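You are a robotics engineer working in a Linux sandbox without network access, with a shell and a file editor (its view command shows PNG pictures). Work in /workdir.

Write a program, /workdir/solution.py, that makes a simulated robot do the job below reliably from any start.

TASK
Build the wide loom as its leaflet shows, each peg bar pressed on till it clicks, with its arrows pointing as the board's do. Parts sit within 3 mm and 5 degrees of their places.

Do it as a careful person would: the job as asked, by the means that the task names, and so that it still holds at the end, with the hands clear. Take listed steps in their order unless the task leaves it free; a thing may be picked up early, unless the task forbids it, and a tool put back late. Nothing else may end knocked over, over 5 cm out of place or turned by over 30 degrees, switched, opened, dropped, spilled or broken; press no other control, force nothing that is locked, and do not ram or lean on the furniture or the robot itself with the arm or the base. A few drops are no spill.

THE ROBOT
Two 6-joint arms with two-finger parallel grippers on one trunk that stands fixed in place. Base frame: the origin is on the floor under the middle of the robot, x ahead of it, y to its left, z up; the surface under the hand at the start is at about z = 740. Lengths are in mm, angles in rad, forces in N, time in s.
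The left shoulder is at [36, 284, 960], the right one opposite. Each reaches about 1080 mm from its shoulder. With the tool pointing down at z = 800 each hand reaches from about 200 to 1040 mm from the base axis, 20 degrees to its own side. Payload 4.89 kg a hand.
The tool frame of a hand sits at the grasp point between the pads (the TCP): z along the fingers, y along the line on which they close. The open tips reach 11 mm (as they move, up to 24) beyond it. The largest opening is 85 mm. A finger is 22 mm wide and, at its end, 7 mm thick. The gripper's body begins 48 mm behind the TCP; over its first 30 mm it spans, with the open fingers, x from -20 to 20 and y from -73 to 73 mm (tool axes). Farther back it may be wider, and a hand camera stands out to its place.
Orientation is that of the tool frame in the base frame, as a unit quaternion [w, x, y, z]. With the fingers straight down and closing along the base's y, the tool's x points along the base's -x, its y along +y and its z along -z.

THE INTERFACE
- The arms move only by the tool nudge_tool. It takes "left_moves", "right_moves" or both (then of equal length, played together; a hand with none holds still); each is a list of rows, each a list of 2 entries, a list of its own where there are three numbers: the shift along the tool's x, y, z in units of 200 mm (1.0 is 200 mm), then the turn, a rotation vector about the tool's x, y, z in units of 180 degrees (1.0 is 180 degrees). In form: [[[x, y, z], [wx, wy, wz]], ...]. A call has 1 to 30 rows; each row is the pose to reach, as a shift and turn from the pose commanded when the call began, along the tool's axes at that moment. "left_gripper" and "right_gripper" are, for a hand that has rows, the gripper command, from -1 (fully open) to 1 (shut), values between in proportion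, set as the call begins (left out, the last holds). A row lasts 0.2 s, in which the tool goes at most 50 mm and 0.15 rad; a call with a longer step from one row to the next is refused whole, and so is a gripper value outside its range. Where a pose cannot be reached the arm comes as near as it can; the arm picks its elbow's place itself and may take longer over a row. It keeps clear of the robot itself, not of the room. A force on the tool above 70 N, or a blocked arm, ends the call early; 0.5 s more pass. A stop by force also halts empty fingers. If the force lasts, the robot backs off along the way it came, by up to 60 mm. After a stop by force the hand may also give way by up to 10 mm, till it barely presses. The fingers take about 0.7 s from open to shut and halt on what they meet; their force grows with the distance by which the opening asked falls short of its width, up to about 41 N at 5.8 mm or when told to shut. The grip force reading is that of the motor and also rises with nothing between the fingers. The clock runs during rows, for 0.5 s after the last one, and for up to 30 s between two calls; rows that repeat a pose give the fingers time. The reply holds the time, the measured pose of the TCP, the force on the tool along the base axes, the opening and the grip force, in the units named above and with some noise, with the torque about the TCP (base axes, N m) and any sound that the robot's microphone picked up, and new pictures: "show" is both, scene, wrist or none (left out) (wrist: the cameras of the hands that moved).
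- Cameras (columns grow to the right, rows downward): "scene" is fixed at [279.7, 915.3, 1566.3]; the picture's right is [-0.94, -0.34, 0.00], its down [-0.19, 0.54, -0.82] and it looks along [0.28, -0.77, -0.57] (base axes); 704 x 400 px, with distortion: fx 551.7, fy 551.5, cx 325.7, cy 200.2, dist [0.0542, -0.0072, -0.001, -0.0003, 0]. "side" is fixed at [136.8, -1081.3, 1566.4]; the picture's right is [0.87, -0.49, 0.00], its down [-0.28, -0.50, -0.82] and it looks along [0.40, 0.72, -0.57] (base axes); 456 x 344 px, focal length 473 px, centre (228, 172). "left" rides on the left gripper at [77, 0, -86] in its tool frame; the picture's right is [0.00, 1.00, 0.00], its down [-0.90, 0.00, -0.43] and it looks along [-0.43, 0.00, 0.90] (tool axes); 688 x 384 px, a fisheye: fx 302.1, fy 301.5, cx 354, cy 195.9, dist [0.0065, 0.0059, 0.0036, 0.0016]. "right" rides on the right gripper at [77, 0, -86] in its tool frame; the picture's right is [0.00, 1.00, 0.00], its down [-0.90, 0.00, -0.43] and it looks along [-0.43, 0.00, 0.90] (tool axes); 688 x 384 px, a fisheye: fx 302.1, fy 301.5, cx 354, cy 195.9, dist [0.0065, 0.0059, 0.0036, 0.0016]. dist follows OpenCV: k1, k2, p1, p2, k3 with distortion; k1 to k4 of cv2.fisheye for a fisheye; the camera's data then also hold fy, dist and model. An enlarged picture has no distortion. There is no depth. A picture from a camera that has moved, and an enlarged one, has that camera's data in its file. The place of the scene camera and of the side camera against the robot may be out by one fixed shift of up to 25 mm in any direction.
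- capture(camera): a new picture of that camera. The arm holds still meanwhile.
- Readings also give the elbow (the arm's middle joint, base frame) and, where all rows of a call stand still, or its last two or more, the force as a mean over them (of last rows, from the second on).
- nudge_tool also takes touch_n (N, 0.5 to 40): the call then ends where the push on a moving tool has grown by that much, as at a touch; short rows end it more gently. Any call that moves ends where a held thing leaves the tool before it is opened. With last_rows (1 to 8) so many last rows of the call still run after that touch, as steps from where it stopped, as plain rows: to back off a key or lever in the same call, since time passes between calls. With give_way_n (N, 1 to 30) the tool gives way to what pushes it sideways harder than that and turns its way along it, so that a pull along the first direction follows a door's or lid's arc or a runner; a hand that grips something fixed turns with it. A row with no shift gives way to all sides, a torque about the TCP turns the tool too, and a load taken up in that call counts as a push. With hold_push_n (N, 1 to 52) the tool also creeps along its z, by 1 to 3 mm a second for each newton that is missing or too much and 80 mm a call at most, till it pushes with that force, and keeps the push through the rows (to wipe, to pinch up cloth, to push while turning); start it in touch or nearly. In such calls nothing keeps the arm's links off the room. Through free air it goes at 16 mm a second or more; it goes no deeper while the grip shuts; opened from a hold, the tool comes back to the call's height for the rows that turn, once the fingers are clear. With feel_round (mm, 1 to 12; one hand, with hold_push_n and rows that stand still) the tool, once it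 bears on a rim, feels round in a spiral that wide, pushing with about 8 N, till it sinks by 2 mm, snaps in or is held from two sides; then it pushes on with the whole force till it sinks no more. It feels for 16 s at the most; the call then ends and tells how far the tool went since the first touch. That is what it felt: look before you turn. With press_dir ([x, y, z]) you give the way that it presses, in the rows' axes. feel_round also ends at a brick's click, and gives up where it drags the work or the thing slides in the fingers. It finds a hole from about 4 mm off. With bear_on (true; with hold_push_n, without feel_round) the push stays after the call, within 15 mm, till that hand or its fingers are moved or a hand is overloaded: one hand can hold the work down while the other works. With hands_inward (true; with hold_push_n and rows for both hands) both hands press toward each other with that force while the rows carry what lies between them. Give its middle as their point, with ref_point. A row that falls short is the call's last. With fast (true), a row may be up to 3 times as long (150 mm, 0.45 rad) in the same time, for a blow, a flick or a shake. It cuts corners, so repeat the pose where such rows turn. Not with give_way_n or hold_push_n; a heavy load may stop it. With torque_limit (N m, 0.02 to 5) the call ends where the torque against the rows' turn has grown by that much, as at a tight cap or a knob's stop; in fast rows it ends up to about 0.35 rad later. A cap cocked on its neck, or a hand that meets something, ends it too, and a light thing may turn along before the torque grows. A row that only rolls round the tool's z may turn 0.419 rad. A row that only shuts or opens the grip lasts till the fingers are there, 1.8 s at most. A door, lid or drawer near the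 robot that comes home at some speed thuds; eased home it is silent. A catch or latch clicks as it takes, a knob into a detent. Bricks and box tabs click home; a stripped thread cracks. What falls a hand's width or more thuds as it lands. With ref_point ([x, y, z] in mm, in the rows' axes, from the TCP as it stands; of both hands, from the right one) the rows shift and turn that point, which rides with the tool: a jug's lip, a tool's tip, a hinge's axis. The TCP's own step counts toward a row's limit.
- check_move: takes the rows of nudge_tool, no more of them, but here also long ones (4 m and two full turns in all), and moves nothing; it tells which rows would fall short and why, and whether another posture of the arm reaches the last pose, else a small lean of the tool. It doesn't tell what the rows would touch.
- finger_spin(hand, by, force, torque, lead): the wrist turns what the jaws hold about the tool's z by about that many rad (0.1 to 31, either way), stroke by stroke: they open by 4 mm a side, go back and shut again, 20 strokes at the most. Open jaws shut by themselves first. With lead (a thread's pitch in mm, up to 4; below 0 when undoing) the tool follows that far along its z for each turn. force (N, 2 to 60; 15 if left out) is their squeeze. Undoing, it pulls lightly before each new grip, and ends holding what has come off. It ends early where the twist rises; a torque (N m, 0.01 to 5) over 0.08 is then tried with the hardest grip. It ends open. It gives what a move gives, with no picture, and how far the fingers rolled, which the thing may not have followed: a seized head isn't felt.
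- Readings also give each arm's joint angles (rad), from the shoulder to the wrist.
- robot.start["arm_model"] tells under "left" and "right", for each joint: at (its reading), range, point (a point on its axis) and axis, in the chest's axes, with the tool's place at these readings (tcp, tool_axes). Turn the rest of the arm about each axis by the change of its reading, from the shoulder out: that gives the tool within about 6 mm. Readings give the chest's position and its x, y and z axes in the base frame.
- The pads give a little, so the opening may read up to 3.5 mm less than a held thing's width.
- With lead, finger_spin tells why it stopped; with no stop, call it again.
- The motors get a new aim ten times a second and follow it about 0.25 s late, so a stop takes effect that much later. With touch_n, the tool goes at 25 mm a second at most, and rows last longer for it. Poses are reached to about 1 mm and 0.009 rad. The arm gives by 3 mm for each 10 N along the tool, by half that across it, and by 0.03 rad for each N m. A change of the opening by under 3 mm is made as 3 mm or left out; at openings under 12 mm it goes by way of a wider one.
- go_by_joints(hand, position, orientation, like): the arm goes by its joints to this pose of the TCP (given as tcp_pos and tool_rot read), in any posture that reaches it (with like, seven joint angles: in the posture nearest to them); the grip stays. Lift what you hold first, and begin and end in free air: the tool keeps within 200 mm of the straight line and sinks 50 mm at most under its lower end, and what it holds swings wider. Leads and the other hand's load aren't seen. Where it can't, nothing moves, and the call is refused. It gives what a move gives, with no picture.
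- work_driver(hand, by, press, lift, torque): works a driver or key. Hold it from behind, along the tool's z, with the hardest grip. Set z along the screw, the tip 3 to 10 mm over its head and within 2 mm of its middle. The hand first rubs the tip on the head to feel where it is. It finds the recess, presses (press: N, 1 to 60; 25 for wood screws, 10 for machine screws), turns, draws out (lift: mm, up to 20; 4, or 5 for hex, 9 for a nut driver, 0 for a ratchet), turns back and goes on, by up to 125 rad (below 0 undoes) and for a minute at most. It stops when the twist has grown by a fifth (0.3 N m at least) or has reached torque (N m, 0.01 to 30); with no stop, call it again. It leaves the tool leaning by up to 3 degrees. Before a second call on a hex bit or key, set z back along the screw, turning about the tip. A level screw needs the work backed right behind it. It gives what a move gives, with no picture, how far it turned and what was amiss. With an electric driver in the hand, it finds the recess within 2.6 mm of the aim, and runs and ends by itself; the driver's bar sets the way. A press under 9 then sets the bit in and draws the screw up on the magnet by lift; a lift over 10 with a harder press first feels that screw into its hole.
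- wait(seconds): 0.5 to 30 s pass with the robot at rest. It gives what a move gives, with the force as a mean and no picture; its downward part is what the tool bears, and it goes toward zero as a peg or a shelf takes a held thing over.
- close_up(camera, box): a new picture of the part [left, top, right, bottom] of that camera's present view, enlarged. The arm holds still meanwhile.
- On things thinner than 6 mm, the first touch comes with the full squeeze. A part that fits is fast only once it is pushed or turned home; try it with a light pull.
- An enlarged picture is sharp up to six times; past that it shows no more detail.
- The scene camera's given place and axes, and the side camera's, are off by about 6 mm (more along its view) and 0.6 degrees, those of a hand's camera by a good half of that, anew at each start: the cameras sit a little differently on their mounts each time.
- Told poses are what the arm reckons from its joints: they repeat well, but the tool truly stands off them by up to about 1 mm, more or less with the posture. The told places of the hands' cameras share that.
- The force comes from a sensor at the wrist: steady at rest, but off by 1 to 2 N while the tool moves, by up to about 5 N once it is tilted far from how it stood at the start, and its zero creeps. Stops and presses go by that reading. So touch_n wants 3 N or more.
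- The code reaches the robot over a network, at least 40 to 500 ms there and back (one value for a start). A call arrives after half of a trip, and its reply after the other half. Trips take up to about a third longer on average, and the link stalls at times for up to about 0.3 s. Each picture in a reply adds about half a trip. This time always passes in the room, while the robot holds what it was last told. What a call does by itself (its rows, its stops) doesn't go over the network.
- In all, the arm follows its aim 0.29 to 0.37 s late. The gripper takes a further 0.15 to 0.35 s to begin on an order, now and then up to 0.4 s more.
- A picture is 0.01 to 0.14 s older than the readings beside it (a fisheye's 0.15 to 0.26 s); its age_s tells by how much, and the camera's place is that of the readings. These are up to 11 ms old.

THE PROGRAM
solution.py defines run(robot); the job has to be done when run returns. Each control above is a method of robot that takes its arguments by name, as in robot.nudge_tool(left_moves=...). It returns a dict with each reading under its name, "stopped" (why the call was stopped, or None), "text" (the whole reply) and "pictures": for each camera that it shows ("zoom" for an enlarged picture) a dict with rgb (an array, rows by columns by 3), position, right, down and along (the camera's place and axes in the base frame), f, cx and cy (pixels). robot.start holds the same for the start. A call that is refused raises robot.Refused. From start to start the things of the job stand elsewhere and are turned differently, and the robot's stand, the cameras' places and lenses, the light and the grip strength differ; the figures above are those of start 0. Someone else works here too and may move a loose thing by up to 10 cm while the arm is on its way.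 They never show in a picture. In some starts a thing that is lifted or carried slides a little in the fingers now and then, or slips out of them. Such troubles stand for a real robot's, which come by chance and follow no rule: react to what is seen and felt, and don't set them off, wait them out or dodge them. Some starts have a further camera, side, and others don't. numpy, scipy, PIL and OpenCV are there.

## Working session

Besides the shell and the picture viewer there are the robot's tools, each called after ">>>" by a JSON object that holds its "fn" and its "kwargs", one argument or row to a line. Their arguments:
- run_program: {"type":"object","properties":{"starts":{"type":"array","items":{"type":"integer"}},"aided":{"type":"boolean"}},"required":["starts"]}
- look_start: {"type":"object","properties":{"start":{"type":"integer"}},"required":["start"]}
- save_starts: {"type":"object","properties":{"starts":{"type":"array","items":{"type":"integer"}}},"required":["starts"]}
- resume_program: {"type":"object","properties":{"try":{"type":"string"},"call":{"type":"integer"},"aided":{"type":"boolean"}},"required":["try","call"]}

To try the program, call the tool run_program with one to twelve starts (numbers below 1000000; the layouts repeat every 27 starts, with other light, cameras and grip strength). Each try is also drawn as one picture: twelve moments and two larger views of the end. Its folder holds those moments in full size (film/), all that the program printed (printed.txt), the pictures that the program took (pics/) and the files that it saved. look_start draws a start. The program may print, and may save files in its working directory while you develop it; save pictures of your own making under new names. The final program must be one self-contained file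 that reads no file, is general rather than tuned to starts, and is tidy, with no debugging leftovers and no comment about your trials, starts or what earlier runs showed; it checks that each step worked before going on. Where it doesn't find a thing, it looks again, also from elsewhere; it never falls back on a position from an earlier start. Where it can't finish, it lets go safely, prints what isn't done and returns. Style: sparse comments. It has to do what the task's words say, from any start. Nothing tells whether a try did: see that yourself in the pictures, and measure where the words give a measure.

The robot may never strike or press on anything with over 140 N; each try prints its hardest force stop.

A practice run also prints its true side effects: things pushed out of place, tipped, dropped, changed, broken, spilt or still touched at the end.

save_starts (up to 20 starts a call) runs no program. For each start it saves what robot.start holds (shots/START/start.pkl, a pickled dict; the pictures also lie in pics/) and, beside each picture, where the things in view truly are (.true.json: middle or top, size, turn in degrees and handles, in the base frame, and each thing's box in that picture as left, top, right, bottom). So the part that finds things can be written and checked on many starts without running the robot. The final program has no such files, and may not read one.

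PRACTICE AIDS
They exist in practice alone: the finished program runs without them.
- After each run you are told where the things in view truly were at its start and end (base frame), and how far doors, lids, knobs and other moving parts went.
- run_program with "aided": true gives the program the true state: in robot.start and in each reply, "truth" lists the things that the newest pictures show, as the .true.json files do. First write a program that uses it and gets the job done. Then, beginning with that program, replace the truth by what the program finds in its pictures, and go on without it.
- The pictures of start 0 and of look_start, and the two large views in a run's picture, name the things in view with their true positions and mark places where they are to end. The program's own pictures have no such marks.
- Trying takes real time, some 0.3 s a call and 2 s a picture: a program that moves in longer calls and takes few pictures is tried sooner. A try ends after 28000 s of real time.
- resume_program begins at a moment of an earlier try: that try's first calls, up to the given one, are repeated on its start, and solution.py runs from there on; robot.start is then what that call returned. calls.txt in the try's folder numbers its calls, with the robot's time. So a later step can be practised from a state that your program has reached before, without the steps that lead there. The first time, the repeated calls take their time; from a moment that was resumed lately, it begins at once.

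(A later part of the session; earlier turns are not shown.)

>>> {"fn": "run_program", "kwargs": {
  "starts": [132,133,134,135,136,137,138,139,140,141,142,143],
  "aided": false
}}

```text
start 132: the program ran to its end; ended at 1385 s after 560 calls; force stops 0; side effects: none; picture: runs/037_start132/film.png
truly, at the start (base frame, mm): loom board middle [728.0, -50.0, 755.0], turned -90.0 degrees; stud rail middle [736.0, -235.0, 748.0], turned 86.0 degrees; stud rail middle [854.0, 63.0, 748.0], turned -1.0 degrees; stud rail middle [870.0, -165.0, 748.0], turned -24.0 degrees; stud rail middle [907.0, 60.0, 748.0], turned 0.0 degrees; pink peg bar middle [616.0, -362.0, 748.0], turned 176.0 degrees; pink peg bar middle [512.0, -80.0, 748.0], turned -140.0 degrees; teal peg bar middle [526.0, -181.0, 748.0], turned -41.0 degrees; teal peg bar middle [622.0, 157.0, 748.0], turned -147.0 degrees; yellow peg bar middle [958.0, -315.0, 748.0], turned 129.0 degrees; yellow peg bar middle [766.0, 124.0, 748.0], turned 5.0 degrees; teal peg bar middle [796.0, -366.0, 748.0], turned -106.0 degrees; teal peg bar middle [547.0, 53.0, 748.0], turned 131.0 degrees; pink peg bar middle [687.0, 311.0, 748.0], turned 55.0 degrees; pink peg bar middle [642.0, -299.0, 748.0], turned -165.0 degrees; large gear middle [666.0, -505.0, 767.0], turned -90.0 degrees
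truly, at the end (base frame, mm): loom board middle [729.0, -50.0, 755.0], turned -90.0 degrees; stud rail middle [731.0, -125.0, 768.0], turned 90.0 degrees; stud rail middle [731.0, 25.0, 768.0], turned 90.0 degrees; stud rail middle [731.0, -75.0, 768.0], turned -90.0 degrees; stud rail middle [731.0, -25.0, 768.0], turned 90.0 degrees; pink peg bar middle [683.0, 5.0, 785.0], turned -89.0 degrees; pink peg bar middle [683.0, -95.0, 785.0], turned -90.0 degrees; teal peg bar middle [755.0, -105.0, 785.0], turned -90.0 degrees; teal peg bar middle [707.0, -5.0, 785.0], turned -90.0 degrees; yellow peg bar middle [731.0, -95.0, 785.0], turned -89.0 degrees; yellow peg bar middle [731.0, 5.0, 785.0], turned -90.0 degrees; teal peg bar middle [707.0, -105.0, 785.0], turned -90.0 degrees; teal peg bar middle [755.0, -5.0, 785.0], turned -89.0 degrees; pink peg bar middle [779.0, 5.0, 785.0], turned -90.0 degrees; pink peg bar middle [779.0, -95.0, 785.0], turned -90.0 degrees; large gear middle [666.0, -505.0, 767.0], turned -90.0 degrees
Fitted part 1 of 14 (rail)
Fitted part 2 of 14 (rail)
Fitted part 3 of 14 (rail)
Fitted part 4 of 14 (rail)
Fitted part 5 of 14 (yellow)
Fitted part 6 of 14 (yellow)
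Fitted part 7 of 14 (teal)
Fitted part 8 of 14 (teal)
Fitted part 9 of 14 (teal)
Fitted part 10 of 14 (teal)
Fitted part 11 of 14 (pink)
Fitted part 12 of 14 (pink)
Fitted part 13 of 14 (pink)
Fitted part 14 of 14 (pink)
The loom is built.

start 133: the program ran to its end; ended at 1427 s after 660 calls; force stops 0; side effects: none; picture: runs/037_start133/film.png
truly, at the start (base frame, mm): loom board middle [679.0, 50.0, 755.0], turned -90.0 degrees; stud rail middle [794.0, -38.0, 748.0], turned 3.0 degrees; stud rail middle [798.0, 207.0, 748.0], turned 9.0 degrees; stud rail middle [857.0, 1.0, 748.0], turned -10.0 degrees; stud rail middle [862.0, 184.0, 748.0], turned 2.0 degrees; pink peg bar middle [392.0, -125.0, 748.0], turned -28.0 degrees; pink peg bar middle [674.0, 313.0, 748.0], turned -94.0 degrees; teal peg bar middle [453.0, 34.0, 748.0], turned -135.0 degrees; teal peg bar middle [485.0, 172.0, 748.0], turned 138.0 degrees; yellow peg bar middle [692.0, -166.0, 748.0], turned -10.0 degrees; yellow peg bar middle [513.0, 322.0, 748.0], turned 131.0 degrees; teal peg bar middle [796.0, -275.0, 748.0], turned 77.0 degrees; teal peg bar middle [776.0, 342.0, 748.0], turned -173.0 degrees; pink peg bar middle [534.0, 42.0, 748.0], turned -90.0 degrees; pink peg bar middle [547.0, -281.0, 748.0], turned -173.0 degrees; small gear middle [716.0, -355.0, 768.0], turned -90.0 degrees
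truly, at the end (base frame, mm): loom board middle [678.0, 50.0, 755.0], turned -90.0 degrees; stud rail middle [681.0, -25.0, 768.0], turned -90.0 degrees; stud rail middle [681.0, 125.0, 768.0], turned 90.0 degrees; stud rail middle [681.0, 25.0, 768.0], turned -90.0 degrees; stud rail middle [681.0, 75.0, 768.0], turned 90.0 degrees; pink peg bar middle [729.0, 105.0, 785.0], turned -90.0 degrees; pink peg bar middle [633.0, 105.0, 785.0], turned -90.0 degrees; teal peg bar middle [657.0, 95.0, 785.0], turned -90.0 degrees; teal peg bar middle [705.0, 95.0, 785.0], turned -90.0 degrees; yellow peg bar middle [681.0, 5.0, 785.0], turned -90.0 degrees; yellow peg bar middle [681.0, 105.0, 785.0], turned -90.0 degrees; teal peg bar middle [705.0, -5.0, 785.0], turned -90.0 degrees; teal peg bar middle [657.0, -5.0, 785.0], turned -90.0 degrees; pink peg bar middle [633.0, 5.0, 785.0], turned -90.0 degrees; pink peg bar middle [729.0, 5.0, 785.0], turned -90.0 degrees; large gear middle [616.0, -405.0, 767.0], turned -90.0 degrees
Fitted part 1 of 14 (rail)
Fitted part 2 of 14 (rail)
Fitted part 3 of 14 (rail)
Fitted part 4 of 14 (rail)
Fitted part 5 of 14 (yellow)
Fitted part 6 of 14 (yellow)
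Trying again: a part does not lie as it was seen
Fitted part 7 of 14 (teal)
Fitted part 8 of 14 (teal)
Trying again: the part left the fingers
Trying again: the part left the fingers
Fitted part 9 of 14 (teal)
Fitted part 10 of 14 (teal)
Fitted part 11 of 14 (pink)
Fitted part 12 of 14 (pink)
Fitted part 13 of 14 (pink)
Fitted part 14 of 14 (pink)
The loom is built.

start 134: the program ran to its end; ended at 1416 s after 612 calls; force stops 0; side effects: none; picture: runs/037_start134/film.png
truly, at the start (base frame, mm): loom board middle [508.0, 120.0, 755.0], turned -18.0 degrees; stud rail middle [788.0, 67.0, 748.0], turned 165.0 degrees; stud rail middle [773.0, 358.0, 748.0], turned 7.0 degrees; stud rail middle [846.0, -96.0, 748.0], turned -176.0 degrees; stud rail middle [831.0, 252.0, 748.0], turned 3.0 degrees; pink peg bar middle [628.0, -216.0, 748.0], turned 122.0 degrees; pink peg bar middle [670.0, 324.0, 748.0], turned 137.0 degrees; teal peg bar middle [459.0, -196.0, 748.0], turned 3.0 degrees; teal peg bar middle [571.0, 380.0, 748.0], turned 88.0 degrees; yellow peg bar middle [797.0, -241.0, 748.0], turned -146.0 degrees; yellow peg bar middle [757.0, 210.0, 748.0], turned -138.0 degrees; teal peg bar middle [784.0, -117.0, 753.0], turned -71.0 degrees; teal peg bar middle [722.0, 101.0, 748.0], turned -102.0 degrees; pink peg bar middle [460.0, 337.0, 748.0], turned -96.0 degrees; pink peg bar middle [501.0, -71.0, 748.0], turned -6.0 degrees; large gear middle [616.0, -355.0, 767.0], turned -90.0 degrees
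truly, at the end (base frame, mm): loom board middle [508.0, 120.0, 755.0], turned -18.0 degrees; stud rail middle [533.0, 115.0, 768.0], turned -18.0 degrees; stud rail middle [581.0, 99.0, 768.0], turned -18.0 degrees; stud rail middle [438.0, 146.0, 768.0], turned -18.0 degrees; stud rail middle [486.0, 130.0, 768.0], turned -18.0 degrees; pink peg bar middle [472.0, 186.0, 785.0], turned -18.0 degrees; pink peg bar middle [567.0, 154.0, 785.0], turned -18.0 degrees; teal peg bar middle [569.0, 128.0, 785.0], turned -18.0 degrees; teal peg bar middle [474.0, 160.0, 785.0], turned -19.0 degrees; yellow peg bar middle [552.0, 109.0, 785.0], turned -18.0 degrees; yellow peg bar middle [457.0, 140.0, 785.0], turned -18.0 degrees; teal peg bar middle [554.0, 83.0, 785.0], turned -18.0 degrees; teal peg bar middle [459.0, 114.0, 785.0], turned -18.0 degrees; pink peg bar middle [442.0, 94.0, 785.0], turned -19.0 degrees; pink peg bar middle [537.0, 63.0, 785.0], turned -18.0 degrees; large gear middle [616.0, -355.0, 767.0], turned -90.0 degrees
Fitted part 1 of 14 (rail)
Fitted part 2 of 14 (rail)
Fitted part 3 of 14 (rail)
Fitted part 4 of 14 (rail)
Fitted part 5 of 14 (yellow)
Fitted part 6 of 14 (yellow)
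Fitted part 7 of 14 (teal)
Trying again: a part has slid in the fingers
Fitted part 8 of 14 (teal)
Fitted part 9 of 14 (teal)
Fitted part 10 of 14 (teal)
Fitted part 11 of 14 (pink)
Fitted part 12 of 14 (pink)
Trying again: a part has slid in the fingers
Trying again: a part has slid in the fingers
Fitted part 13 of 14 (pink)
Fitted part 14 of 14 (pink)
The loom is built.

start 135: the program ran to its end; ended at 1285 s after 568 calls; force stops 0; side effects: none; picture: runs/037_start135/film.png
truly, at the start (base frame, mm): loom board middle [540.0, -116.0, 755.0], turned -34.0 degrees; stud rail middle [853.0, -167.0, 748.0], turned -9.0 degrees; stud rail middle [871.0, -1.0, 748.0], turned 175.0 degrees; stud rail middle [905.0, -210.0, 748.0], turned 5.0 degrees; stud rail middle [519.0, 135.0, 748.0], turned 118.0 degrees; pink peg bar middle [742.0, -143.0, 748.0], turned -99.0 degrees; pink peg bar middle [726.0, 122.0, 753.0], turned -84.0 degrees; teal peg bar middle [686.0, -435.0, 748.0], turned -160.0 degrees; teal peg bar middle [777.0, 206.0, 748.0], turned 179.0 degrees; yellow peg bar middle [758.0, -311.0, 748.0], turned -119.0 degrees; yellow peg bar middle [796.0, 99.0, 753.0], turned -113.0 degrees; teal peg bar middle [903.0, -394.0, 748.0], turned 32.0 degrees; teal peg bar middle [920.0, 179.0, 748.0], turned 78.0 degrees; pink peg bar middle [604.0, 222.0, 748.0], turned -175.0 degrees; pink peg bar middle [611.0, -326.0, 748.0], turned -126.0 degrees; small gear middle [766.0, -505.0, 768.0], turned -90.0 degrees
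truly, at the end (base frame, mm): loom board middle [540.0, -116.0, 755.0], turned -34.0 degrees; stud rail middle [562.0, -128.0, 768.0], turned -34.0 degrees; stud rail middle [521.0, -100.0, 768.0], turned 146.0 degrees; stud rail middle [603.0, -157.0, 768.0], turned 146.0 degrees; stud rail middle [480.0, -72.0, 768.0], turned -34.0 degrees; pink peg bar middle [551.0, -179.0, 785.0], turned -34.0 degrees; pink peg bar middle [523.0, -43.0, 785.0], turned -34.0 degrees; teal peg bar middle [600.0, -125.0, 785.0], turned -35.0 degrees; teal peg bar middle [518.0, -69.0, 785.0], turned -35.0 degrees; yellow peg bar middle [578.0, -140.0, 785.0], turned -34.0 degrees; yellow peg bar middle [496.0, -83.0, 785.0], turned -34.0 degrees; teal peg bar middle [573.0, -165.0, 785.0], turned -34.0 degrees; teal peg bar middle [491.0, -109.0, 785.0], turned -34.0 degrees; pink peg bar middle [469.0, -123.0, 785.0], turned -34.0 degrees; pink peg bar middle [606.0, -100.0, 785.0], turned -35.0 degrees; large gear middle [666.0, -555.0, 767.0], turned -90.0 degrees
Fitted part 1 of 14 (rail)
Fitted part 2 of 14 (rail)
Fitted part 3 of 14 (rail)
Fitted part 4 of 14 (rail)
Fitted part 5 of 14 (yellow)
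Fitted part 6 of 14 (yellow)
Fitted part 7 of 14 (teal)
Fitted part 8 of 14 (teal)
Fitted part 9 of 14 (teal)
Fitted part 10 of 14 (teal)
Fitted part 11 of 14 (pink)
Fitted part 12 of 14 (pink)
Fitted part 13 of 14 (pink)
Fitted part 14 of 14 (pink)
The loom is built.

start 136: the program ran to its end; ended at 1337 s after 559 calls; force stops 0; side effects: none; picture: runs/037_start136/film.png
truly, at the start (base frame, mm): loom board middle [543.0, 37.0, 755.0], turned 158.0 degrees; stud rail middle [868.0, -51.0, 748.0], turned 7.0 degrees; stud rail middle [860.0, 127.0, 748.0], turned 1.0 degrees; stud rail middle [735.0, 86.0, 748.0], turned 11.0 degrees; stud rail middle [906.0, 119.0, 748.0], turned -1.0 degrees; pink peg bar middle [497.0, -177.0, 748.0], turned -38.0 degrees; pink peg bar middle [758.0, 346.0, 748.0], turned -153.0 degrees; teal peg bar middle [745.0, -153.0, 748.0], turned 7.0 degrees; teal peg bar middle [552.0, 321.0, 748.0], turned 21.0 degrees; yellow peg bar middle [662.0, -280.0, 748.0], turned 106.0 degrees; yellow peg bar middle [918.0, 251.0, 748.0], turned 5.0 degrees; teal peg bar middle [759.0, -241.0, 748.0], turned 139.0 degrees; teal peg bar middle [755.0, 234.0, 753.0], turned -60.0 degrees; pink peg bar middle [492.0, 233.0, 748.0], turned -164.0 degrees; pink peg bar middle [793.0, 39.0, 748.0], turned -90.0 degrees; beeswax middle [797.0, 645.0, 749.0], turned -82.0 degrees
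truly, at the end (base frame, mm): loom board middle [543.0, 37.0, 755.0], turned 158.0 degrees; stud rail middle [612.0, 6.0, 768.0], turned 158.0 degrees; stud rail middle [519.0, 43.0, 768.0], turned -22.0 degrees; stud rail middle [566.0, 25.0, 768.0], turned 158.0 degrees; stud rail middle [473.0, 62.0, 768.0], turned -22.0 degrees; pink peg bar middle [576.0, -31.0, 785.0], turned 158.0 degrees; pink peg bar middle [483.0, 6.0, 785.0], turned 158.0 degrees; teal peg bar middle [575.0, -5.0, 785.0], turned 158.0 degrees; teal peg bar middle [500.0, 77.0, 785.0], turned 158.0 degrees; yellow peg bar middle [500.0, 51.0, 785.0], turned 158.0 degrees; yellow peg bar middle [593.0, 14.0, 785.0], turned 158.0 degrees; teal peg bar middle [482.0, 32.0, 785.0], turned 159.0 degrees; teal peg bar middle [593.0, 40.0, 785.0], turned 159.0 degrees; pink peg bar middle [611.0, 59.0, 785.0], turned 158.0 degrees; pink peg bar middle [518.0, 96.0, 785.0], turned 159.0 degrees; large gear middle [666.0, -405.0, 767.0], turned -90.0 degrees
Fitted part 1 of 14 (rail)
Fitted part 2 of 14 (rail)
Fitted part 3 of 14 (rail)
Trying again: a part does not lie as it was seen
Fitted part 4 of 14 (rail)
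Fitted part 5 of 14 (yellow)
Fitted part 6 of 14 (yellow)
Fitted part 7 of 14 (teal)
Fitted part 8 of 14 (teal)
Fitted part 9 of 14 (teal)
Fitted part 10 of 14 (teal)
Fitted part 11 of 14 (pink)
Fitted part 12 of 14 (pink)
Fitted part 13 of 14 (pink)
Fitted part 14 of 14 (pink)
The loom is built.

start 137: the program ran to its end; ended at 1204 s after 553 calls; force stops 0; side effects: none; picture: runs/037_start137/film.png
truly, at the start (base frame, mm): loom board middle [679.0, -28.0, 755.0], turned -87.0 degrees; stud rail middle [804.0, -92.0, 748.0], turned -8.0 degrees; stud rail middle [850.0, 275.0, 748.0], turned 177.0 degrees; stud rail middle [852.0, -86.0, 748.0], turned -3.0 degrees; stud rail middle [830.0, 78.0, 748.0], turned -6.0 degrees; pink peg bar middle [453.0, -33.0, 748.0], turned -177.0 degrees; pink peg bar middle [465.0, 262.0, 748.0], turned 74.0 degrees; teal peg bar middle [467.0, -246.0, 748.0], turned 40.0 degrees; teal peg bar middle [693.0, 310.0, 748.0], turned -79.0 degrees; yellow peg bar middle [675.0, -247.0, 748.0], turned 170.0 degrees; yellow peg bar middle [622.0, 183.0, 748.0], turned 10.0 degrees; teal peg bar middle [498.0, -93.0, 748.0], turned 171.0 degrees; teal peg bar middle [711.0, 177.0, 753.0], turned -80.0 degrees; pink peg bar middle [500.0, 130.0, 748.0], turned -120.0 degrees; pink peg bar middle [724.0, -329.0, 748.0], turned 169.0 degrees; small gear middle [716.0, -405.0, 768.0], turned -90.0 degrees
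truly, at the end (base frame, mm): loom board middle [679.0, -28.0, 755.0], turned -87.0 degrees; stud rail middle [686.0, -103.0, 768.0], turned -87.0 degrees; stud rail middle [677.0, 47.0, 768.0], turned -87.0 degrees; stud rail middle [684.0, -53.0, 768.0], turned -87.0 degrees; stud rail middle [680.0, -3.0, 768.0], turned 93.0 degrees; pink peg bar middle [727.0, 30.0, 785.0], turned -86.0 degrees; pink peg bar middle [637.0, -76.0, 785.0], turned -87.0 degrees; teal peg bar middle [709.0, -82.0, 785.0], turned -87.0 degrees; teal peg bar middle [655.0, 15.0, 785.0], turned -86.0 degrees; yellow peg bar middle [685.0, -73.0, 785.0], turned -87.0 degrees; yellow peg bar middle [679.0, 27.0, 785.0], turned -86.0 degrees; teal peg bar middle [661.0, -85.0, 785.0], turned -87.0 degrees; teal peg bar middle [703.0, 18.0, 785.0], turned -86.0 degrees; pink peg bar middle [631.0, 24.0, 785.0], turned -87.0 degrees; pink peg bar middle [732.0, -70.0, 785.0], turned -87.0 degrees; large gear middle [616.0, -455.0, 767.0], turned -90.0 degrees
Fitted part 1 of 14 (rail)
Fitted part 2 of 14 (rail)
Fitted part 3 of 14 (rail)
Fitted part 4 of 14 (rail)
Fitted part 5 of 14 (yellow)
Fitted part 6 of 14 (yellow)
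Fitted part 7 of 14 (teal)
Fitted part 8 of 14 (teal)
Fitted part 9 of 14 (teal)
Fitted part 10 of 14 (teal)
Fitted part 11 of 14 (pink)
Trying again: the part left the fingers
Fitted part 12 of 14 (pink)
Fitted part 13 of 14 (pink)
Trying again: the part left the fingers
Fitted part 14 of 14 (pink)
The loom is built.

start 138: the program ran to its end; ended at 1242 s after 558 calls; force stops 0; side effects: none; picture: runs/037_start138/film.png
truly, at the start (base frame, mm): loom board middle [653.0, -62.0, 755.0], turned -86.0 degrees; stud rail middle [805.0, -162.0, 748.0], turned 7.0 degrees; stud rail middle [785.0, 104.0, 748.0], turned -1.0 degrees; stud rail middle [853.0, -170.0, 748.0], turned -2.0 degrees; stud rail middle [843.0, 64.0, 748.0], turned 21.0 degrees; pink peg bar middle [449.0, -183.0, 748.0], turned 67.0 degrees; pink peg bar middle [432.0, 85.0, 748.0], turned -120.0 degrees; teal peg bar middle [600.0, -301.0, 753.0], turned -85.0 degrees; teal peg bar middle [585.0, 194.0, 748.0], turned -89.0 degrees; yellow peg bar middle [437.0, -317.0, 748.0], turned 147.0 degrees; yellow peg bar middle [778.0, 279.0, 748.0], turned 145.0 degrees; teal peg bar middle [845.0, -342.0, 748.0], turned -163.0 degrees; teal peg bar middle [685.0, 187.0, 748.0], turned -13.0 degrees; pink peg bar middle [681.0, 109.0, 748.0], turned 11.0 degrees; pink peg bar middle [680.0, -266.0, 748.0], turned 42.0 degrees; small gear middle [716.0, -455.0, 768.0], turned -90.0 degrees
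truly, at the end (base frame, mm): loom board middle [653.0, -62.0, 755.0], turned -86.0 degrees; stud rail middle [661.0, -137.0, 768.0], turned -86.0 degrees; stud rail middle [654.0, -37.0, 768.0], turned 94.0 degrees; stud rail middle [658.0, -87.0, 768.0], turned 94.0 degrees; stud rail middle [651.0, 13.0, 768.0], turned 94.0 degrees; pink peg bar middle [707.0, -103.0, 785.0], turned -86.0 degrees; pink peg bar middle [604.0, -10.0, 785.0], turned -86.0 degrees; teal peg bar middle [684.0, -115.0, 785.0], turned -85.0 degrees; teal peg bar middle [677.0, -15.0, 785.0], turned -85.0 degrees; yellow peg bar middle [659.0, -107.0, 785.0], turned -86.0 degrees; yellow peg bar middle [652.0, -7.0, 785.0], turned -86.0 degrees; teal peg bar middle [636.0, -118.0, 785.0], turned -86.0 degrees; teal peg bar middle [629.0, -19.0, 785.0], turned -85.0 degrees; pink peg bar middle [700.0, -4.0, 785.0], turned -86.0 degrees; pink peg bar middle [611.0, -110.0, 785.0], turned -86.0 degrees; large gear middle [616.0, -505.0, 767.0], turned -90.0 degrees
Fitted part 1 of 14 (rail)
Fitted part 2 of 14 (rail)
Fitted part 3 of 14 (rail)
Fitted part 4 of 14 (rail)
Fitted part 5 of 14 (yellow)
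Fitted part 6 of 14 (yellow)
Trying again: a part does not lie as it was seen
Fitted part 7 of 14 (teal)
Fitted part 8 of 14 (teal)
Trying again: the part left the fingers
Trying again: a part has slid in the fingers
Trying again: the part left the fingers
Fitted part 9 of 14 (teal)
Fitted part 10 of 14 (teal)
Fitted part 11 of 14 (pink)
Fitted part 12 of 14 (pink)
Fitted part 13 of 14 (pink)
Fitted part 14 of 14 (pink)
The loom is built.

start 139: the program ran to its end; ended at 1269 s after 582 calls; force stops 0; side effects: none; picture: runs/037_start139/film.png
truly, at the start (base frame, mm): loom board middle [752.0, -86.0, 755.0], turned -97.0 degrees; stud rail middle [904.0, -191.0, 748.0], turned 4.0 degrees; stud rail middle [821.0, 144.0, 748.0], turned 10.0 degrees; stud rail middle [963.0, -237.0, 748.0], turned 178.0 degrees; stud rail middle [945.0, -20.0, 748.0], turned -4.0 degrees; pink peg bar middle [523.0, -167.0, 748.0], turned 84.0 degrees; pink peg bar middle [560.0, 53.0, 748.0], turned -88.0 degrees; teal peg bar middle [543.0, -398.0, 748.0], turned 40.0 degrees; teal peg bar middle [892.0, -10.0, 748.0], turned 93.0 degrees; yellow peg bar middle [892.0, -408.0, 748.0], turned 177.0 degrees; yellow peg bar middle [942.0, 255.0, 748.0], turned 7.0 degrees; teal peg bar middle [841.0, -301.0, 748.0], turned -106.0 degrees; teal peg bar middle [689.0, 103.0, 748.0], turned 15.0 degrees; pink peg bar middle [931.0, 147.0, 748.0], turned -115.0 degrees; pink peg bar middle [617.0, -261.0, 753.0], turned -74.0 degrees; large gear middle [716.0, -555.0, 767.0], turned -90.0 degrees
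truly, at the end (base frame, mm): loom board middle [751.0, -86.0, 755.0], turned -97.0 degrees; stud rail middle [745.0, -161.0, 768.0], turned -97.0 degrees; stud rail middle [763.0, -12.0, 768.0], turned 83.0 degrees; stud rail middle [751.0, -111.0, 768.0], turned 83.0 degrees; stud rail middle [757.0, -62.0, 768.0], turned -97.0 degrees; pink peg bar middle [796.0, -137.0, 785.0], turned -98.0 degrees; pink peg bar middle [808.0, -38.0, 785.0], turned -96.0 degrees; teal peg bar middle [771.0, -144.0, 785.0], turned -97.0 degrees; teal peg bar middle [783.0, -45.0, 785.0], turned -96.0 degrees; yellow peg bar middle [749.0, -131.0, 785.0], turned -97.0 degrees; yellow peg bar middle [761.0, -32.0, 785.0], turned -97.0 degrees; teal peg bar middle [724.0, -138.0, 785.0], turned -97.0 degrees; teal peg bar middle [736.0, -39.0, 785.0], turned -96.0 degrees; pink peg bar middle [713.0, -26.0, 785.0], turned -97.0 degrees; pink peg bar middle [701.0, -126.0, 785.0], turned -97.0 degrees; large gear middle [716.0, -555.0, 767.0], turned -90.0 degrees
Fitted part 1 of 14 (rail)
Fitted part 2 of 14 (rail)
Fitted part 3 of 14 (rail)
Fitted part 4 of 14 (rail)
Fitted part 5 of 14 (yellow)
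Fitted part 6 of 14 (yellow)
Fitted part 7 of 14 (teal)
Fitted part 8 of 14 (teal)
Fitted part 9 of 14 (teal)
Fitted part 10 of 14 (teal)
Fitted part 11 of 14 (pink)
Fitted part 12 of 14 (pink)
Fitted part 13 of 14 (pink)
Fitted part 14 of 14 (pink)
The loom is built.

start 140: the program ran to its end; ended at 1376 s after 648 calls; force stops 0; side effects: none; picture: runs/037_start140/film.png
truly, at the start (base frame, mm): loom board middle [729.0, 1.0, 755.0], turned -91.0 degrees; stud rail middle [857.0, -135.0, 748.0], turned -7.0 degrees; stud rail middle [841.0, 229.0, 748.0], turned -163.0 degrees; stud rail middle [792.0, -326.0, 748.0], turned 100.0 degrees; stud rail middle [887.0, 57.0, 748.0], turned -157.0 degrees; pink peg bar middle [884.0, -255.0, 748.0], turned 170.0 degrees; pink peg bar middle [511.0, 3.0, 748.0], turned -70.0 degrees; teal peg bar middle [533.0, -111.0, 748.0], turned 37.0 degrees; teal peg bar middle [492.0, 188.0, 748.0], turned -43.0 degrees; yellow peg bar middle [775.0, -227.0, 753.0], turned 87.0 degrees; yellow peg bar middle [775.0, 244.0, 748.0], turned 89.0 degrees; teal peg bar middle [611.0, -130.0, 748.0], turned -91.0 degrees; teal peg bar middle [598.0, 139.0, 748.0], turned -81.0 degrees; pink peg bar middle [617.0, 333.0, 748.0], turned 156.0 degrees; pink peg bar middle [625.0, -244.0, 748.0], turned -164.0 degrees; large gear middle [666.0, -455.0, 767.0], turned -90.0 degrees
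truly, at the end (base frame, mm): loom board middle [729.0, 1.0, 755.0], turned -91.0 degrees; stud rail middle [731.0, -24.0, 768.0], turned -91.0 degrees; stud rail middle [732.0, 76.0, 768.0], turned -91.0 degrees; stud rail middle [730.0, -74.0, 768.0], turned 89.0 degrees; stud rail middle [732.0, 26.0, 768.0], turned -91.0 degrees; pink peg bar middle [780.0, 55.0, 785.0], turned -91.0 degrees; pink peg bar middle [778.0, -45.0, 785.0], turned -91.0 degrees; teal peg bar middle [754.0, -55.0, 785.0], turned -91.0 degrees; teal peg bar middle [756.0, 45.0, 785.0], turned -90.0 degrees; yellow peg bar middle [730.0, -44.0, 785.0], turned -90.0 degrees; yellow peg bar middle [732.0, 56.0, 785.0], turned -90.0 degrees; teal peg bar middle [706.0, -54.0, 785.0], turned -91.0 degrees; teal peg bar middle [708.0, 46.0, 785.0], turned -91.0 degrees; pink peg bar middle [684.0, 57.0, 785.0], turned -91.0 degrees; pink peg bar middle [682.0, -43.0, 785.0], turned -91.0 degrees; large gear middle [666.0, -455.0, 767.0], turned -90.0 degrees
Fitted part 1 of 14 (rail)
Trying again: a part does not lie as it was seen
Fitted part 2 of 14 (rail)
Fitted part 3 of 14 (rail)
Trying again: the part left the fingers
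Fitted part 4 of 14 (rail)
Fitted part 5 of 14 (yellow)
Fitted part 6 of 14 (yellow)
Fitted part 7 of 14 (teal)
Fitted part 8 of 14 (teal)
Trying again: the part left the fingers
Trying again: a part has slid in the fingers
Fitted part 9 of 14 (teal)
Trying again: a part has slid in the fingers
Fitted part 10 of 14 (teal)
Fitted part 11 of 14 (pink)
Fitted part 12 of 14 (pink)
Fitted part 13 of 14 (pink)
Fitted part 14 of 14 (pink)
The loom is built.

start 141: the program ran to its end; ended at 1251 s after 553 calls; force stops 0; side effects: none; picture: runs/037_start141/film.png
truly, at the start (base frame, mm): loom board middle [729.0, 50.0, 755.0], turned -90.0 degrees; stud rail middle [855.0, -35.0, 748.0], turned -5.0 degrees; stud rail middle [848.0, 130.0, 748.0], turned 1.0 degrees; stud rail middle [898.0, -58.0, 748.0], turned -4.0 degrees; stud rail middle [895.0, 121.0, 748.0], turned 1.0 degrees; pink peg bar middle [762.0, -169.0, 753.0], turned -98.0 degrees; pink peg bar middle [905.0, 291.0, 748.0], turned 4.0 degrees; teal peg bar middle [548.0, -218.0, 748.0], turned -32.0 degrees; teal peg bar middle [676.0, 336.0, 748.0], turned 53.0 degrees; yellow peg bar middle [659.0, -140.0, 748.0], turned -139.0 degrees; yellow peg bar middle [750.0, 234.0, 748.0], turned -179.0 degrees; teal peg bar middle [844.0, -183.0, 753.0], turned -82.0 degrees; teal peg bar middle [580.0, 102.0, 748.0], turned 94.0 degrees; pink peg bar middle [555.0, 281.0, 748.0], turned 39.0 degrees; pink peg bar middle [814.0, -300.0, 748.0], turned 7.0 degrees; small gear middle [766.0, -355.0, 768.0], turned -90.0 degrees
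truly, at the end (base frame, mm): loom board middle [729.0, 50.0, 755.0], turned -90.0 degrees; stud rail middle [731.0, -24.0, 768.0], turned -90.0 degrees; stud rail middle [731.0, 125.0, 768.0], turned 90.0 degrees; stud rail middle [731.0, 26.0, 768.0], turned -90.0 degrees; stud rail middle [731.0, 75.0, 768.0], turned 90.0 degrees; pink peg bar middle [683.0, 5.0, 785.0], turned -90.0 degrees; pink peg bar middle [779.0, 105.0, 785.0], turned -90.0 degrees; teal peg bar middle [707.0, 95.0, 785.0], turned -90.0 degrees; teal peg bar middle [755.0, 95.0, 785.0], turned -90.0 degrees; yellow peg bar middle [731.0, 5.0, 785.0], turned -89.0 degrees; yellow peg bar middle [731.0, 105.0, 785.0], turned -90.0 degrees; teal peg bar middle [707.0, -5.0, 785.0], turned -89.0 degrees; teal peg bar middle [755.0, -5.0, 785.0], turned -90.0 degrees; pink peg bar middle [779.0, 5.0, 785.0], turned -90.0 degrees; pink peg bar middle [683.0, 105.0, 785.0], turned -90.0 degrees; large gear middle [666.0, -405.0, 767.0], turned -90.0 degrees
Fitted part 1 of 14 (rail)
Fitted part 2 of 14 (rail)
Fitted part 3 of 14 (rail)
Fitted part 4 of 14 (rail)
Fitted part 5 of 14 (yellow)
Fitted part 6 of 14 (yellow)
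Fitted part 7 of 14 (teal)
Fitted part 8 of 14 (teal)
Trying again: a part does not lie as it was seen
Fitted part 9 of 14 (teal)
Fitted part 10 of 14 (teal)
Fitted part 11 of 14 (pink)
Fitted part 12 of 14 (pink)
Fitted part 13 of 14 (pink)
Fitted part 14 of 14 (pink)
The loom is built.

start 142: the program ran to its end; ended at 1306 s after 566 calls; force stops 0; side effects: none; picture: runs/037_start142/film.png
truly, at the start (base frame, mm): loom board middle [759.0, -94.0, 755.0], turned -86.0 degrees; stud rail middle [532.0, -70.0, 748.0], turned -121.0 degrees; stud rail middle [878.0, 221.0, 748.0], turned -171.0 degrees; stud rail middle [892.0, -199.0, 748.0], turned -1.0 degrees; stud rail middle [893.0, -32.0, 748.0], turned 7.0 degrees; pink peg bar middle [778.0, -300.0, 748.0], turned 46.0 degrees; pink peg bar middle [759.0, 76.0, 748.0], turned -1.0 degrees; teal peg bar middle [656.0, -339.0, 748.0], turned 47.0 degrees; teal peg bar middle [700.0, 200.0, 748.0], turned -37.0 degrees; yellow peg bar middle [888.0, -400.0, 748.0], turned -119.0 degrees; yellow peg bar middle [622.0, 90.0, 748.0], turned 4.0 degrees; teal peg bar middle [489.0, -293.0, 748.0], turned -106.0 degrees; teal peg bar middle [785.0, 165.0, 748.0], turned -86.0 degrees; pink peg bar middle [527.0, 22.0, 748.0], turned 174.0 degrees; pink peg bar middle [574.0, -202.0, 748.0], turned 133.0 degrees; large gear middle [666.0, -555.0, 767.0], turned -90.0 degrees
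truly, at the end (base frame, mm): loom board middle [759.0, -94.0, 755.0], turned -86.0 degrees; stud rail middle [766.0, -168.0, 768.0], turned -86.0 degrees; stud rail middle [756.0, -19.0, 768.0], turned 94.0 degrees; stud rail middle [764.0, -118.0, 768.0], turned -86.0 degrees; stud rail middle [760.0, -69.0, 768.0], turned -86.0 degrees; pink peg bar middle [717.0, -142.0, 785.0], turned -86.0 degrees; pink peg bar middle [813.0, -135.0, 785.0], turned -87.0 degrees; teal peg bar middle [741.0, -150.0, 785.0], turned -86.0 degrees; teal peg bar middle [735.0, -50.0, 785.0], turned -86.0 degrees; yellow peg bar middle [765.0, -138.0, 785.0], turned -86.0 degrees; yellow peg bar middle [758.0, -39.0, 785.0], turned -86.0 degrees; teal peg bar middle [789.0, -147.0, 785.0], turned -87.0 degrees; teal peg bar middle [782.0, -47.0, 785.0], turned -86.0 degrees; pink peg bar middle [710.0, -42.0, 785.0], turned -86.0 degrees; pink peg bar middle [806.0, -35.0, 785.0], turned -86.0 degrees; large gear middle [666.0, -555.0, 767.0], turned -90.0 degrees
Fitted part 1 of 14 (rail)
Fitted part 2 of 14 (rail)
Fitted part 3 of 14 (rail)
Fitted part 4 of 14 (rail)
Fitted part 5 of 14 (yellow)
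Fitted part 6 of 14 (yellow)
Fitted part 7 of 14 (teal)
Fitted part 8 of 14 (teal)
Fitted part 9 of 14 (teal)
Fitted part 10 of 14 (teal)
Fitted part 11 of 14 (pink)
Fitted part 12 of 14 (pink)
Fitted part 13 of 14 (pink)
Fitted part 14 of 14 (pink)
The loom is built.

start 143: the program ran to its end; ended at 1183 s after 553 calls; force stops 0; side effects: none; picture: runs/037_start143/film.png
truly, at the start (base frame, mm): loom board middle [666.0, -16.0, 755.0], turned 3.0 degrees; stud rail middle [904.0, -42.0, 748.0], turned 2.0 degrees; stud rail middle [908.0, 140.0, 748.0], turned -5.0 degrees; stud rail middle [950.0, -88.0, 748.0], turned 5.0 degrees; stud rail middle [951.0, 142.0, 748.0], turned 1.0 degrees; pink peg bar middle [701.0, -288.0, 748.0], turned -171.0 degrees; pink peg bar middle [932.0, 300.0, 748.0], turned -90.0 degrees; teal peg bar middle [776.0, -196.0, 753.0], turned -64.0 degrees; teal peg bar middle [666.0, 249.0, 748.0], turned 162.0 degrees; yellow peg bar middle [842.0, -99.0, 753.0], turned 96.0 degrees; yellow peg bar middle [697.0, 143.0, 748.0], turned -48.0 degrees; teal peg bar middle [955.0, -253.0, 748.0], turned -158.0 degrees; teal peg bar middle [836.0, 40.0, 748.0], turned -106.0 degrees; pink peg bar middle [808.0, 407.0, 748.0], turned -153.0 degrees; pink peg bar middle [567.0, -233.0, 748.0], turned 46.0 degrees; large gear middle [716.0, -405.0, 767.0], turned -90.0 degrees
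truly, at the end (base frame, mm): loom board middle [666.0, -16.0, 755.0], turned 3.0 degrees; stud rail middle [641.0, -15.0, 768.0], turned 3.0 degrees; stud rail middle [591.0, -17.0, 768.0], turned 3.0 degrees; stud rail middle [741.0, -10.0, 768.0], turned 3.0 degrees; stud rail middle [691.0, -13.0, 768.0], turned 3.0 degrees; pink peg bar middle [613.0, -64.0, 785.0], turned 3.0 degrees; pink peg bar middle [609.0, 32.0, 785.0], turned 3.0 degrees; teal peg bar middle [622.0, -40.0, 785.0], turned 3.0 degrees; teal peg bar middle [620.0, 8.0, 785.0], turned 3.0 degrees; yellow peg bar middle [611.0, -16.0, 785.0], turned 2.0 degrees; yellow peg bar middle [711.0, -12.0, 785.0], turned 3.0 degrees; teal peg bar middle [722.0, -35.0, 785.0], turned 3.0 degrees; teal peg bar middle [720.0, 13.0, 785.0], turned 3.0 degrees; pink peg bar middle [708.0, 36.0, 785.0], turned 2.0 degrees; pink peg bar middle [713.0, -60.0, 785.0], turned 3.0 degrees; large gear middle [716.0, -405.0, 767.0], turned -90.0 degrees
Fitted part 1 of 14 (rail)
Fitted part 2 of 14 (rail)
Fitted part 3 of 14 (rail)
Fitted part 4 of 14 (rail)
Fitted part 5 of 14 (yellow)
Fitted part 6 of 14 (yellow)
Fitted part 7 of 14 (teal)
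Fitted part 8 of 14 (teal)
Fitted part 9 of 14 (teal)
Fitted part 10 of 14 (teal)
Fitted part 11 of 14 (pink)
Fitted part 12 of 14 (pink)
Fitted part 13 of 14 (pink)
Fitted part 14 of 14 (pink)
The loom is built.
```

```bash
cd /workdir; cat dev/measure.py; ls runs/037_start133; md5sum solution.py; cp solution.py /tmp/final_c7_a.py
```

```text
import sys,numpy as np
PL={'r':[(x,0) for x in (-75,-25,25,75)],'y':[(-55,0),(45,0)],'t':[(x,y) for y in(-24,24) for x in(-45,55)],'p':[(x,y) for y in(-48,48) for x in(-55,45)]}
for line in sys.stdin:
    if not line.strip(): continue
    name,*items=[s.split() for s in line.split(';')]
    bx,by,ba=map(float,items[0][1:]); a=np.radians(ba); R=np.array([[np.cos(a),np.sin(a)],[-np.sin(a),np.cos(a)]])
    used=set(); dm=am=0
    for k,x,y,t in items[1:]:
        p=R@(float(x)-bx,float(y)-by)-(0,2.5); d=np.linalg.norm(np.array(PL[k])-p,axis=1); used.add((k,d.argmin()))
        m=180 if k=='r' else 360; dm=max(dm,d.min()); am=max(am,abs((float(t)-ba+m/2)%m-m/2))
    print(name[0],'places filled',len(used),'worst %.1f mm %.0f deg'%(dm,am))
calls.txt
film
film.png
pics
printed.txt
solution.py
3cc5bea1cc095da364c6cfc18238225e  solution.py
```

View /workdir/runs/037_start140/film.png

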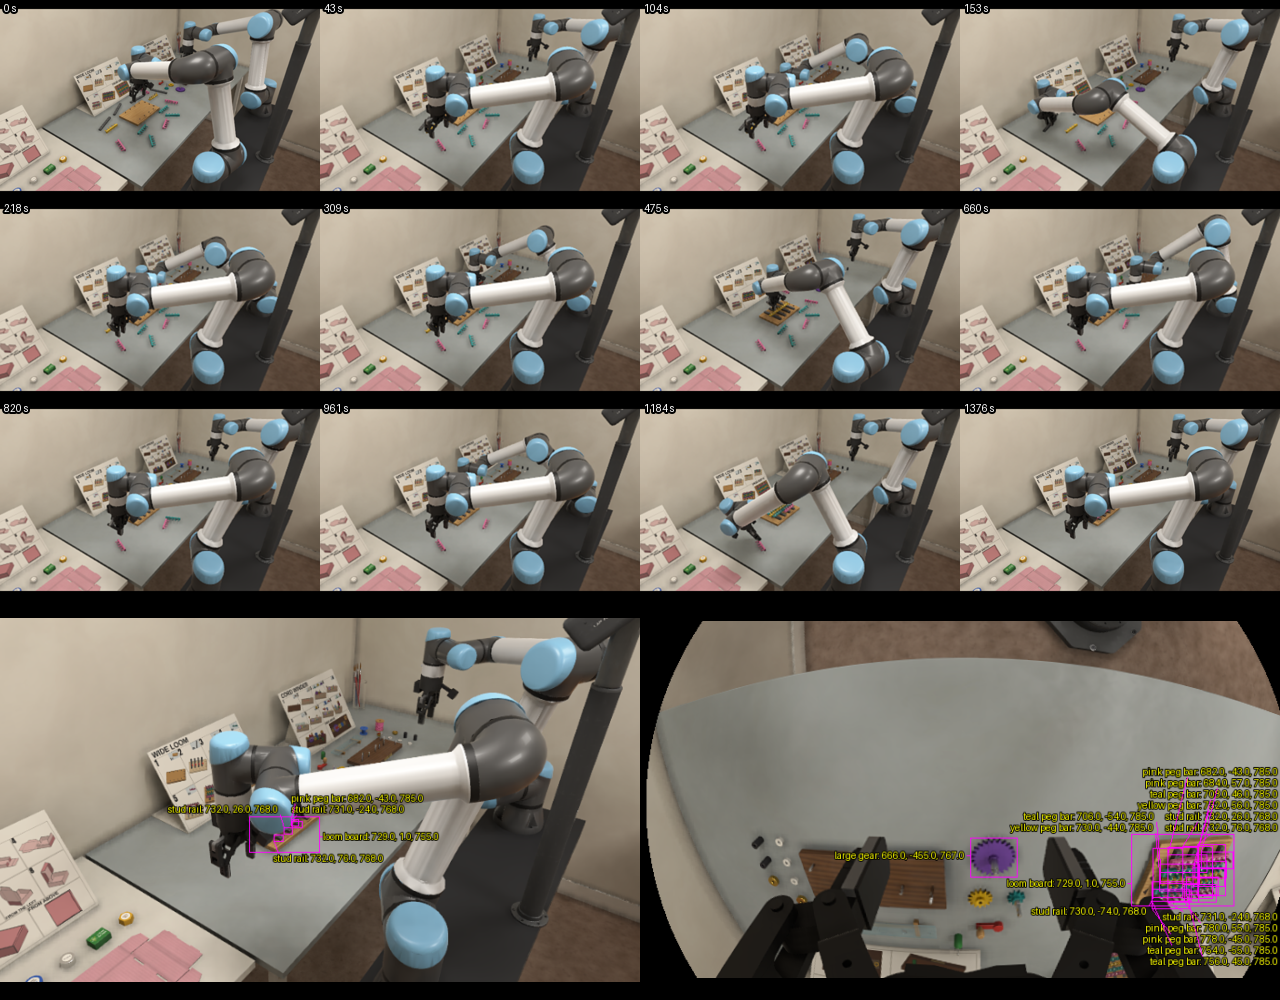

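```bash
cd /workdir; python3 dev/measure.py <<'EOF'
132;b 729 -50 -90;r 731 -125 90;r 731 25 90;r 731 -75 -90;r 731 -25 90;p 683 5 -89;p 683 -95 -90;t 755 -105 -90;t 707 -5 -90;y 731 -95 -89;y 731 5 -90;t 707 -105 -90;t 755 -5 -89;p 779 5 -90;p 779 -95 -90
133;b 678 50 -90;r 681 -25 -90;r 681 125 90;r 681 25 -90;r 681 75 90;p 729 105 -90;p 633 105 -90;t 657 95 -90;t 705 95 -90;y 681 5 -90;y 681 105 -90;t 705 -5 -90;t 657 -5 -90;p 633 5 -90;p 729 5 -90
134;b 508 120 -18;r 533 115 -18;r 581 99 -18;r 438 146 -18;r 486 130 -18;p 472 186 -18;p 567 154 -18;t 569 128 -18;t 474 160 -19;y 552 109 -18;y 457 140 -18;t 554 83 -18;t 459 114 -18;p 442 94 -19;p 537 63 -18
135;b 540 -116 -34;r 562 -128 -34;r 521 -100 146;r 603 -157 146;r 480 -72 -34;p 551 -179 -34;p 523 -43 -34;t 600 -125 -35;t 518 -69 -35;y 578 -140 -34;y 496 -83 -34;t 573 -165 -34;t 491 -109 -34;p 469 -123 -34;p 606 -100 -35
136;b 543 37 158;r 612 6 158;r 519 43 -22;r 566 25 158;r 473 62 -22;p 576 -31 158;p 483 6 158;t 575 -5 158;t 500 77 158;y 500 51 158;y 593 14 158;t 482 32 159;t 593 40 159;p 611 59 158;p 518 96 159
137;b 679 -28 -87;r 686 -103 -87;r 677 47 -87;r 684 -53 -87;r 680 -3 93;p 727 30 -86;p 637 -76 -87;t 709 -82 -87;t 655 15 -86;y 685 -73 -87;y 679 27 -86;t 661 -85 -87;t 703 18 -86;p 631 24 -87;p 732 -70 -87
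138;b 653 -62 -86;r 661 -137 -86;r 654 -37 94;r 658 -87 94;r 651 13 94;p 707 -103 -86;p 604 -10 -86;t 684 -115 -85;t 677 -15 -85;y 659 -107 -86;y 652 -7 -86;t 636 -118 -86;t 629 -19 -85;p 700 -4 -86;p 611 -110 -86
139;b 751 -86 -97;r 745 -161 -97;r 763 -12 83;r 751 -111 83;r 757 -62 -97;p 796 -137 -98;p 808 -38 -96;t 771 -144 -97;t 783 -45 -96;y 749 -131 -97;y 761 -32 -97;t 724 -138 -97;t 736 -39 -96;p 713 -26 -97;p 701 -126 -97
140;b 729 1 -91;r 731 -24 -91;r 732 76 -91;r 730 -74 89;r 732 26 -91;p 780 55 -91;p 778 -45 -91;t 754 -55 -91;t 756 45 -90;y 730 -44 -90;y 732 56 -90;t 706 -54 -91;t 708 46 -91;p 684 57 -91;p 682 -43 -91
141;b 729 50 -90;r 731 -24 -90;r 731 125 90;r 731 26 -90;r 731 75 90;p 683 5 -90;p 779 105 -90;t 707 95 -90;t 755 95 -90;y 731 5 -89;y 731 105 -90;t 707 -5 -89;t 755 -5 -90;p 779 5 -90;p 683 105 -90
142;b 759 -94 -86;r 766 -168 -86;r 756 -19 94;r 764 -118 -86;r 760 -69 -86;p 717 -142 -86;p 813 -135 -87;t 741 -150 -86;t 735 -50 -86;y 765 -138 -86;y 758 -39 -86;t 789 -147 -87;t 782 -47 -86;p 710 -42 -86;p 806 -35 -86
143;b 666 -16 3;r 641 -15 3;r 591 -17 3;r 741 -10 3;r 691 -13 3;p 613 -64 3;p 609 32 3;t 622 -40 3;t 620 8 3;y 611 -16 2;y 711 -12 3;t 722 -35 3;t 720 13 3;p 708 36 2;p 713 -60 3
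EOF
cat runs/037_start1*/printed.txt | sort | uniq -c | sort -rn | grep -v Fitted; head -c 1500 runs/037_start140/calls.txt; echo; for d in runs/037_start1*; do echo $d $(grep -c . $d/calls.txt) $(grep -o "snap\|thud\|pop" $d/calls.txt | sort | uniq -c | tr '\n' ' '); done
```

```text
132 places filled 14 worst 0.5 mm 1 deg
133 places filled 14 worst 0.5 mm 0 deg
134 places filled 14 worst 1.2 mm 1 deg
135 places filled 14 worst 1.3 mm 1 deg
136 places filled 14 worst 1.2 mm 1 deg
137 places filled 14 worst 1.3 mm 1 deg
138 places filled 14 worst 0.8 mm 1 deg
139 places filled 14 worst 1.1 mm 1 deg
140 places filled 14 worst 0.8 mm 1 deg
141 places filled 14 worst 1.1 mm 1 deg
142 places filled 14 worst 1.1 mm 1 deg
143 places filled 14 worst 1.0 mm 1 deg
     12 The loom is built.
      8 Trying again: the part left the fingers
      6 Trying again: a part has slid in the fingers
      5 Trying again: a part does not lie as it was seen
1 2.6 s nudge_tool
2 4.9 s nudge_tool
3 5.0 s close_up
4 8.0 s nudge_tool
5 8.0 s close_up
6 11.8 s nudge_tool
7 14.7 s nudge_tool
8 14.8 s close_up
9 17.8 s nudge_tool
10 17.9 s close_up
11 22.6 s nudge_tool
12 22.7 s close_up
13 26.7 s nudge_tool
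14 26.8 s close_up
15 30.8 s nudge_tool
16 30.9 s close_up
17 34.8 s nudge_tool
18 35.0 s close_up
19 37.7 s nudge_tool
20 37.8 s close_up
21 43.1 s nudge_tool
22 47.8 s nudge_tool
23 47.9 s close_up
24 51.8 s nudge_tool
25 51.9 s close_up
26 55.9 s nudge_tool
27 56.0 s close_up
28 59.9 s nudge_tool
29 60.0 s close_up
30 62.8 s nudge_tool
31 62.8 s close_up
32 73.3 s nudge_tool
33 77.0 s nudge_tool
34 77.2 s close_up
35 79.4 s nudge_tool
36 81.1 s nudge_tool
37 83.6 s nudge_tool
38 83.7 s close_up
39 85.1 s nudge_tool
40 87.8 s nudge_tool
41 89.3 s nudge_tool
42 90.8 s nudge_tool
43 93.9 s nudge_tool
44 94.0 s close_up
45 95.3 s nudge_tool
46 98.4 s nudge_tool
47 98.5 s close_up
48 103.2 s nudge_tool
49 104.5 s nudge_tool
50 106.2 s nudge_tool
51 106.3 s close_up
52 111.0 s nudge_tool
53 115.3 s nudge_tool
54 115.4 s close_up
55 118.8 s nudge_tool
56 120.9 s nudge_tool
57 123.4 s nudge_tool
58 123.5 s close_up
59 126.9 s nudge_tool
60 130.0 s nudge_tool
61 131.7 s nudge_tool
62 131.7 s close_up
63 136.4 s nudge_tool
64 136.5 s close_up
65 141.0 s nudge_tool
66 141.1 s close_up
67 144.2 s nudge_tool
68 146.1 s nudge_tool
69 148.8 s nudge_tool
70 148.8 s close_up
71 150.4 s nudge_tool
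72 153.2 s nudge_tool
73 154.5 s nudge_tool
74 15
runs/037_start132 560
runs/037_start133 660
runs/037_start134 612
runs/037_start135 568
runs/037_start136 559
runs/037_start137 553
runs/037_start138 558
runs/037_start139 582
runs/037_start140 648
runs/037_start141 553
runs/037_start142 566
runs/037_start143 553
```

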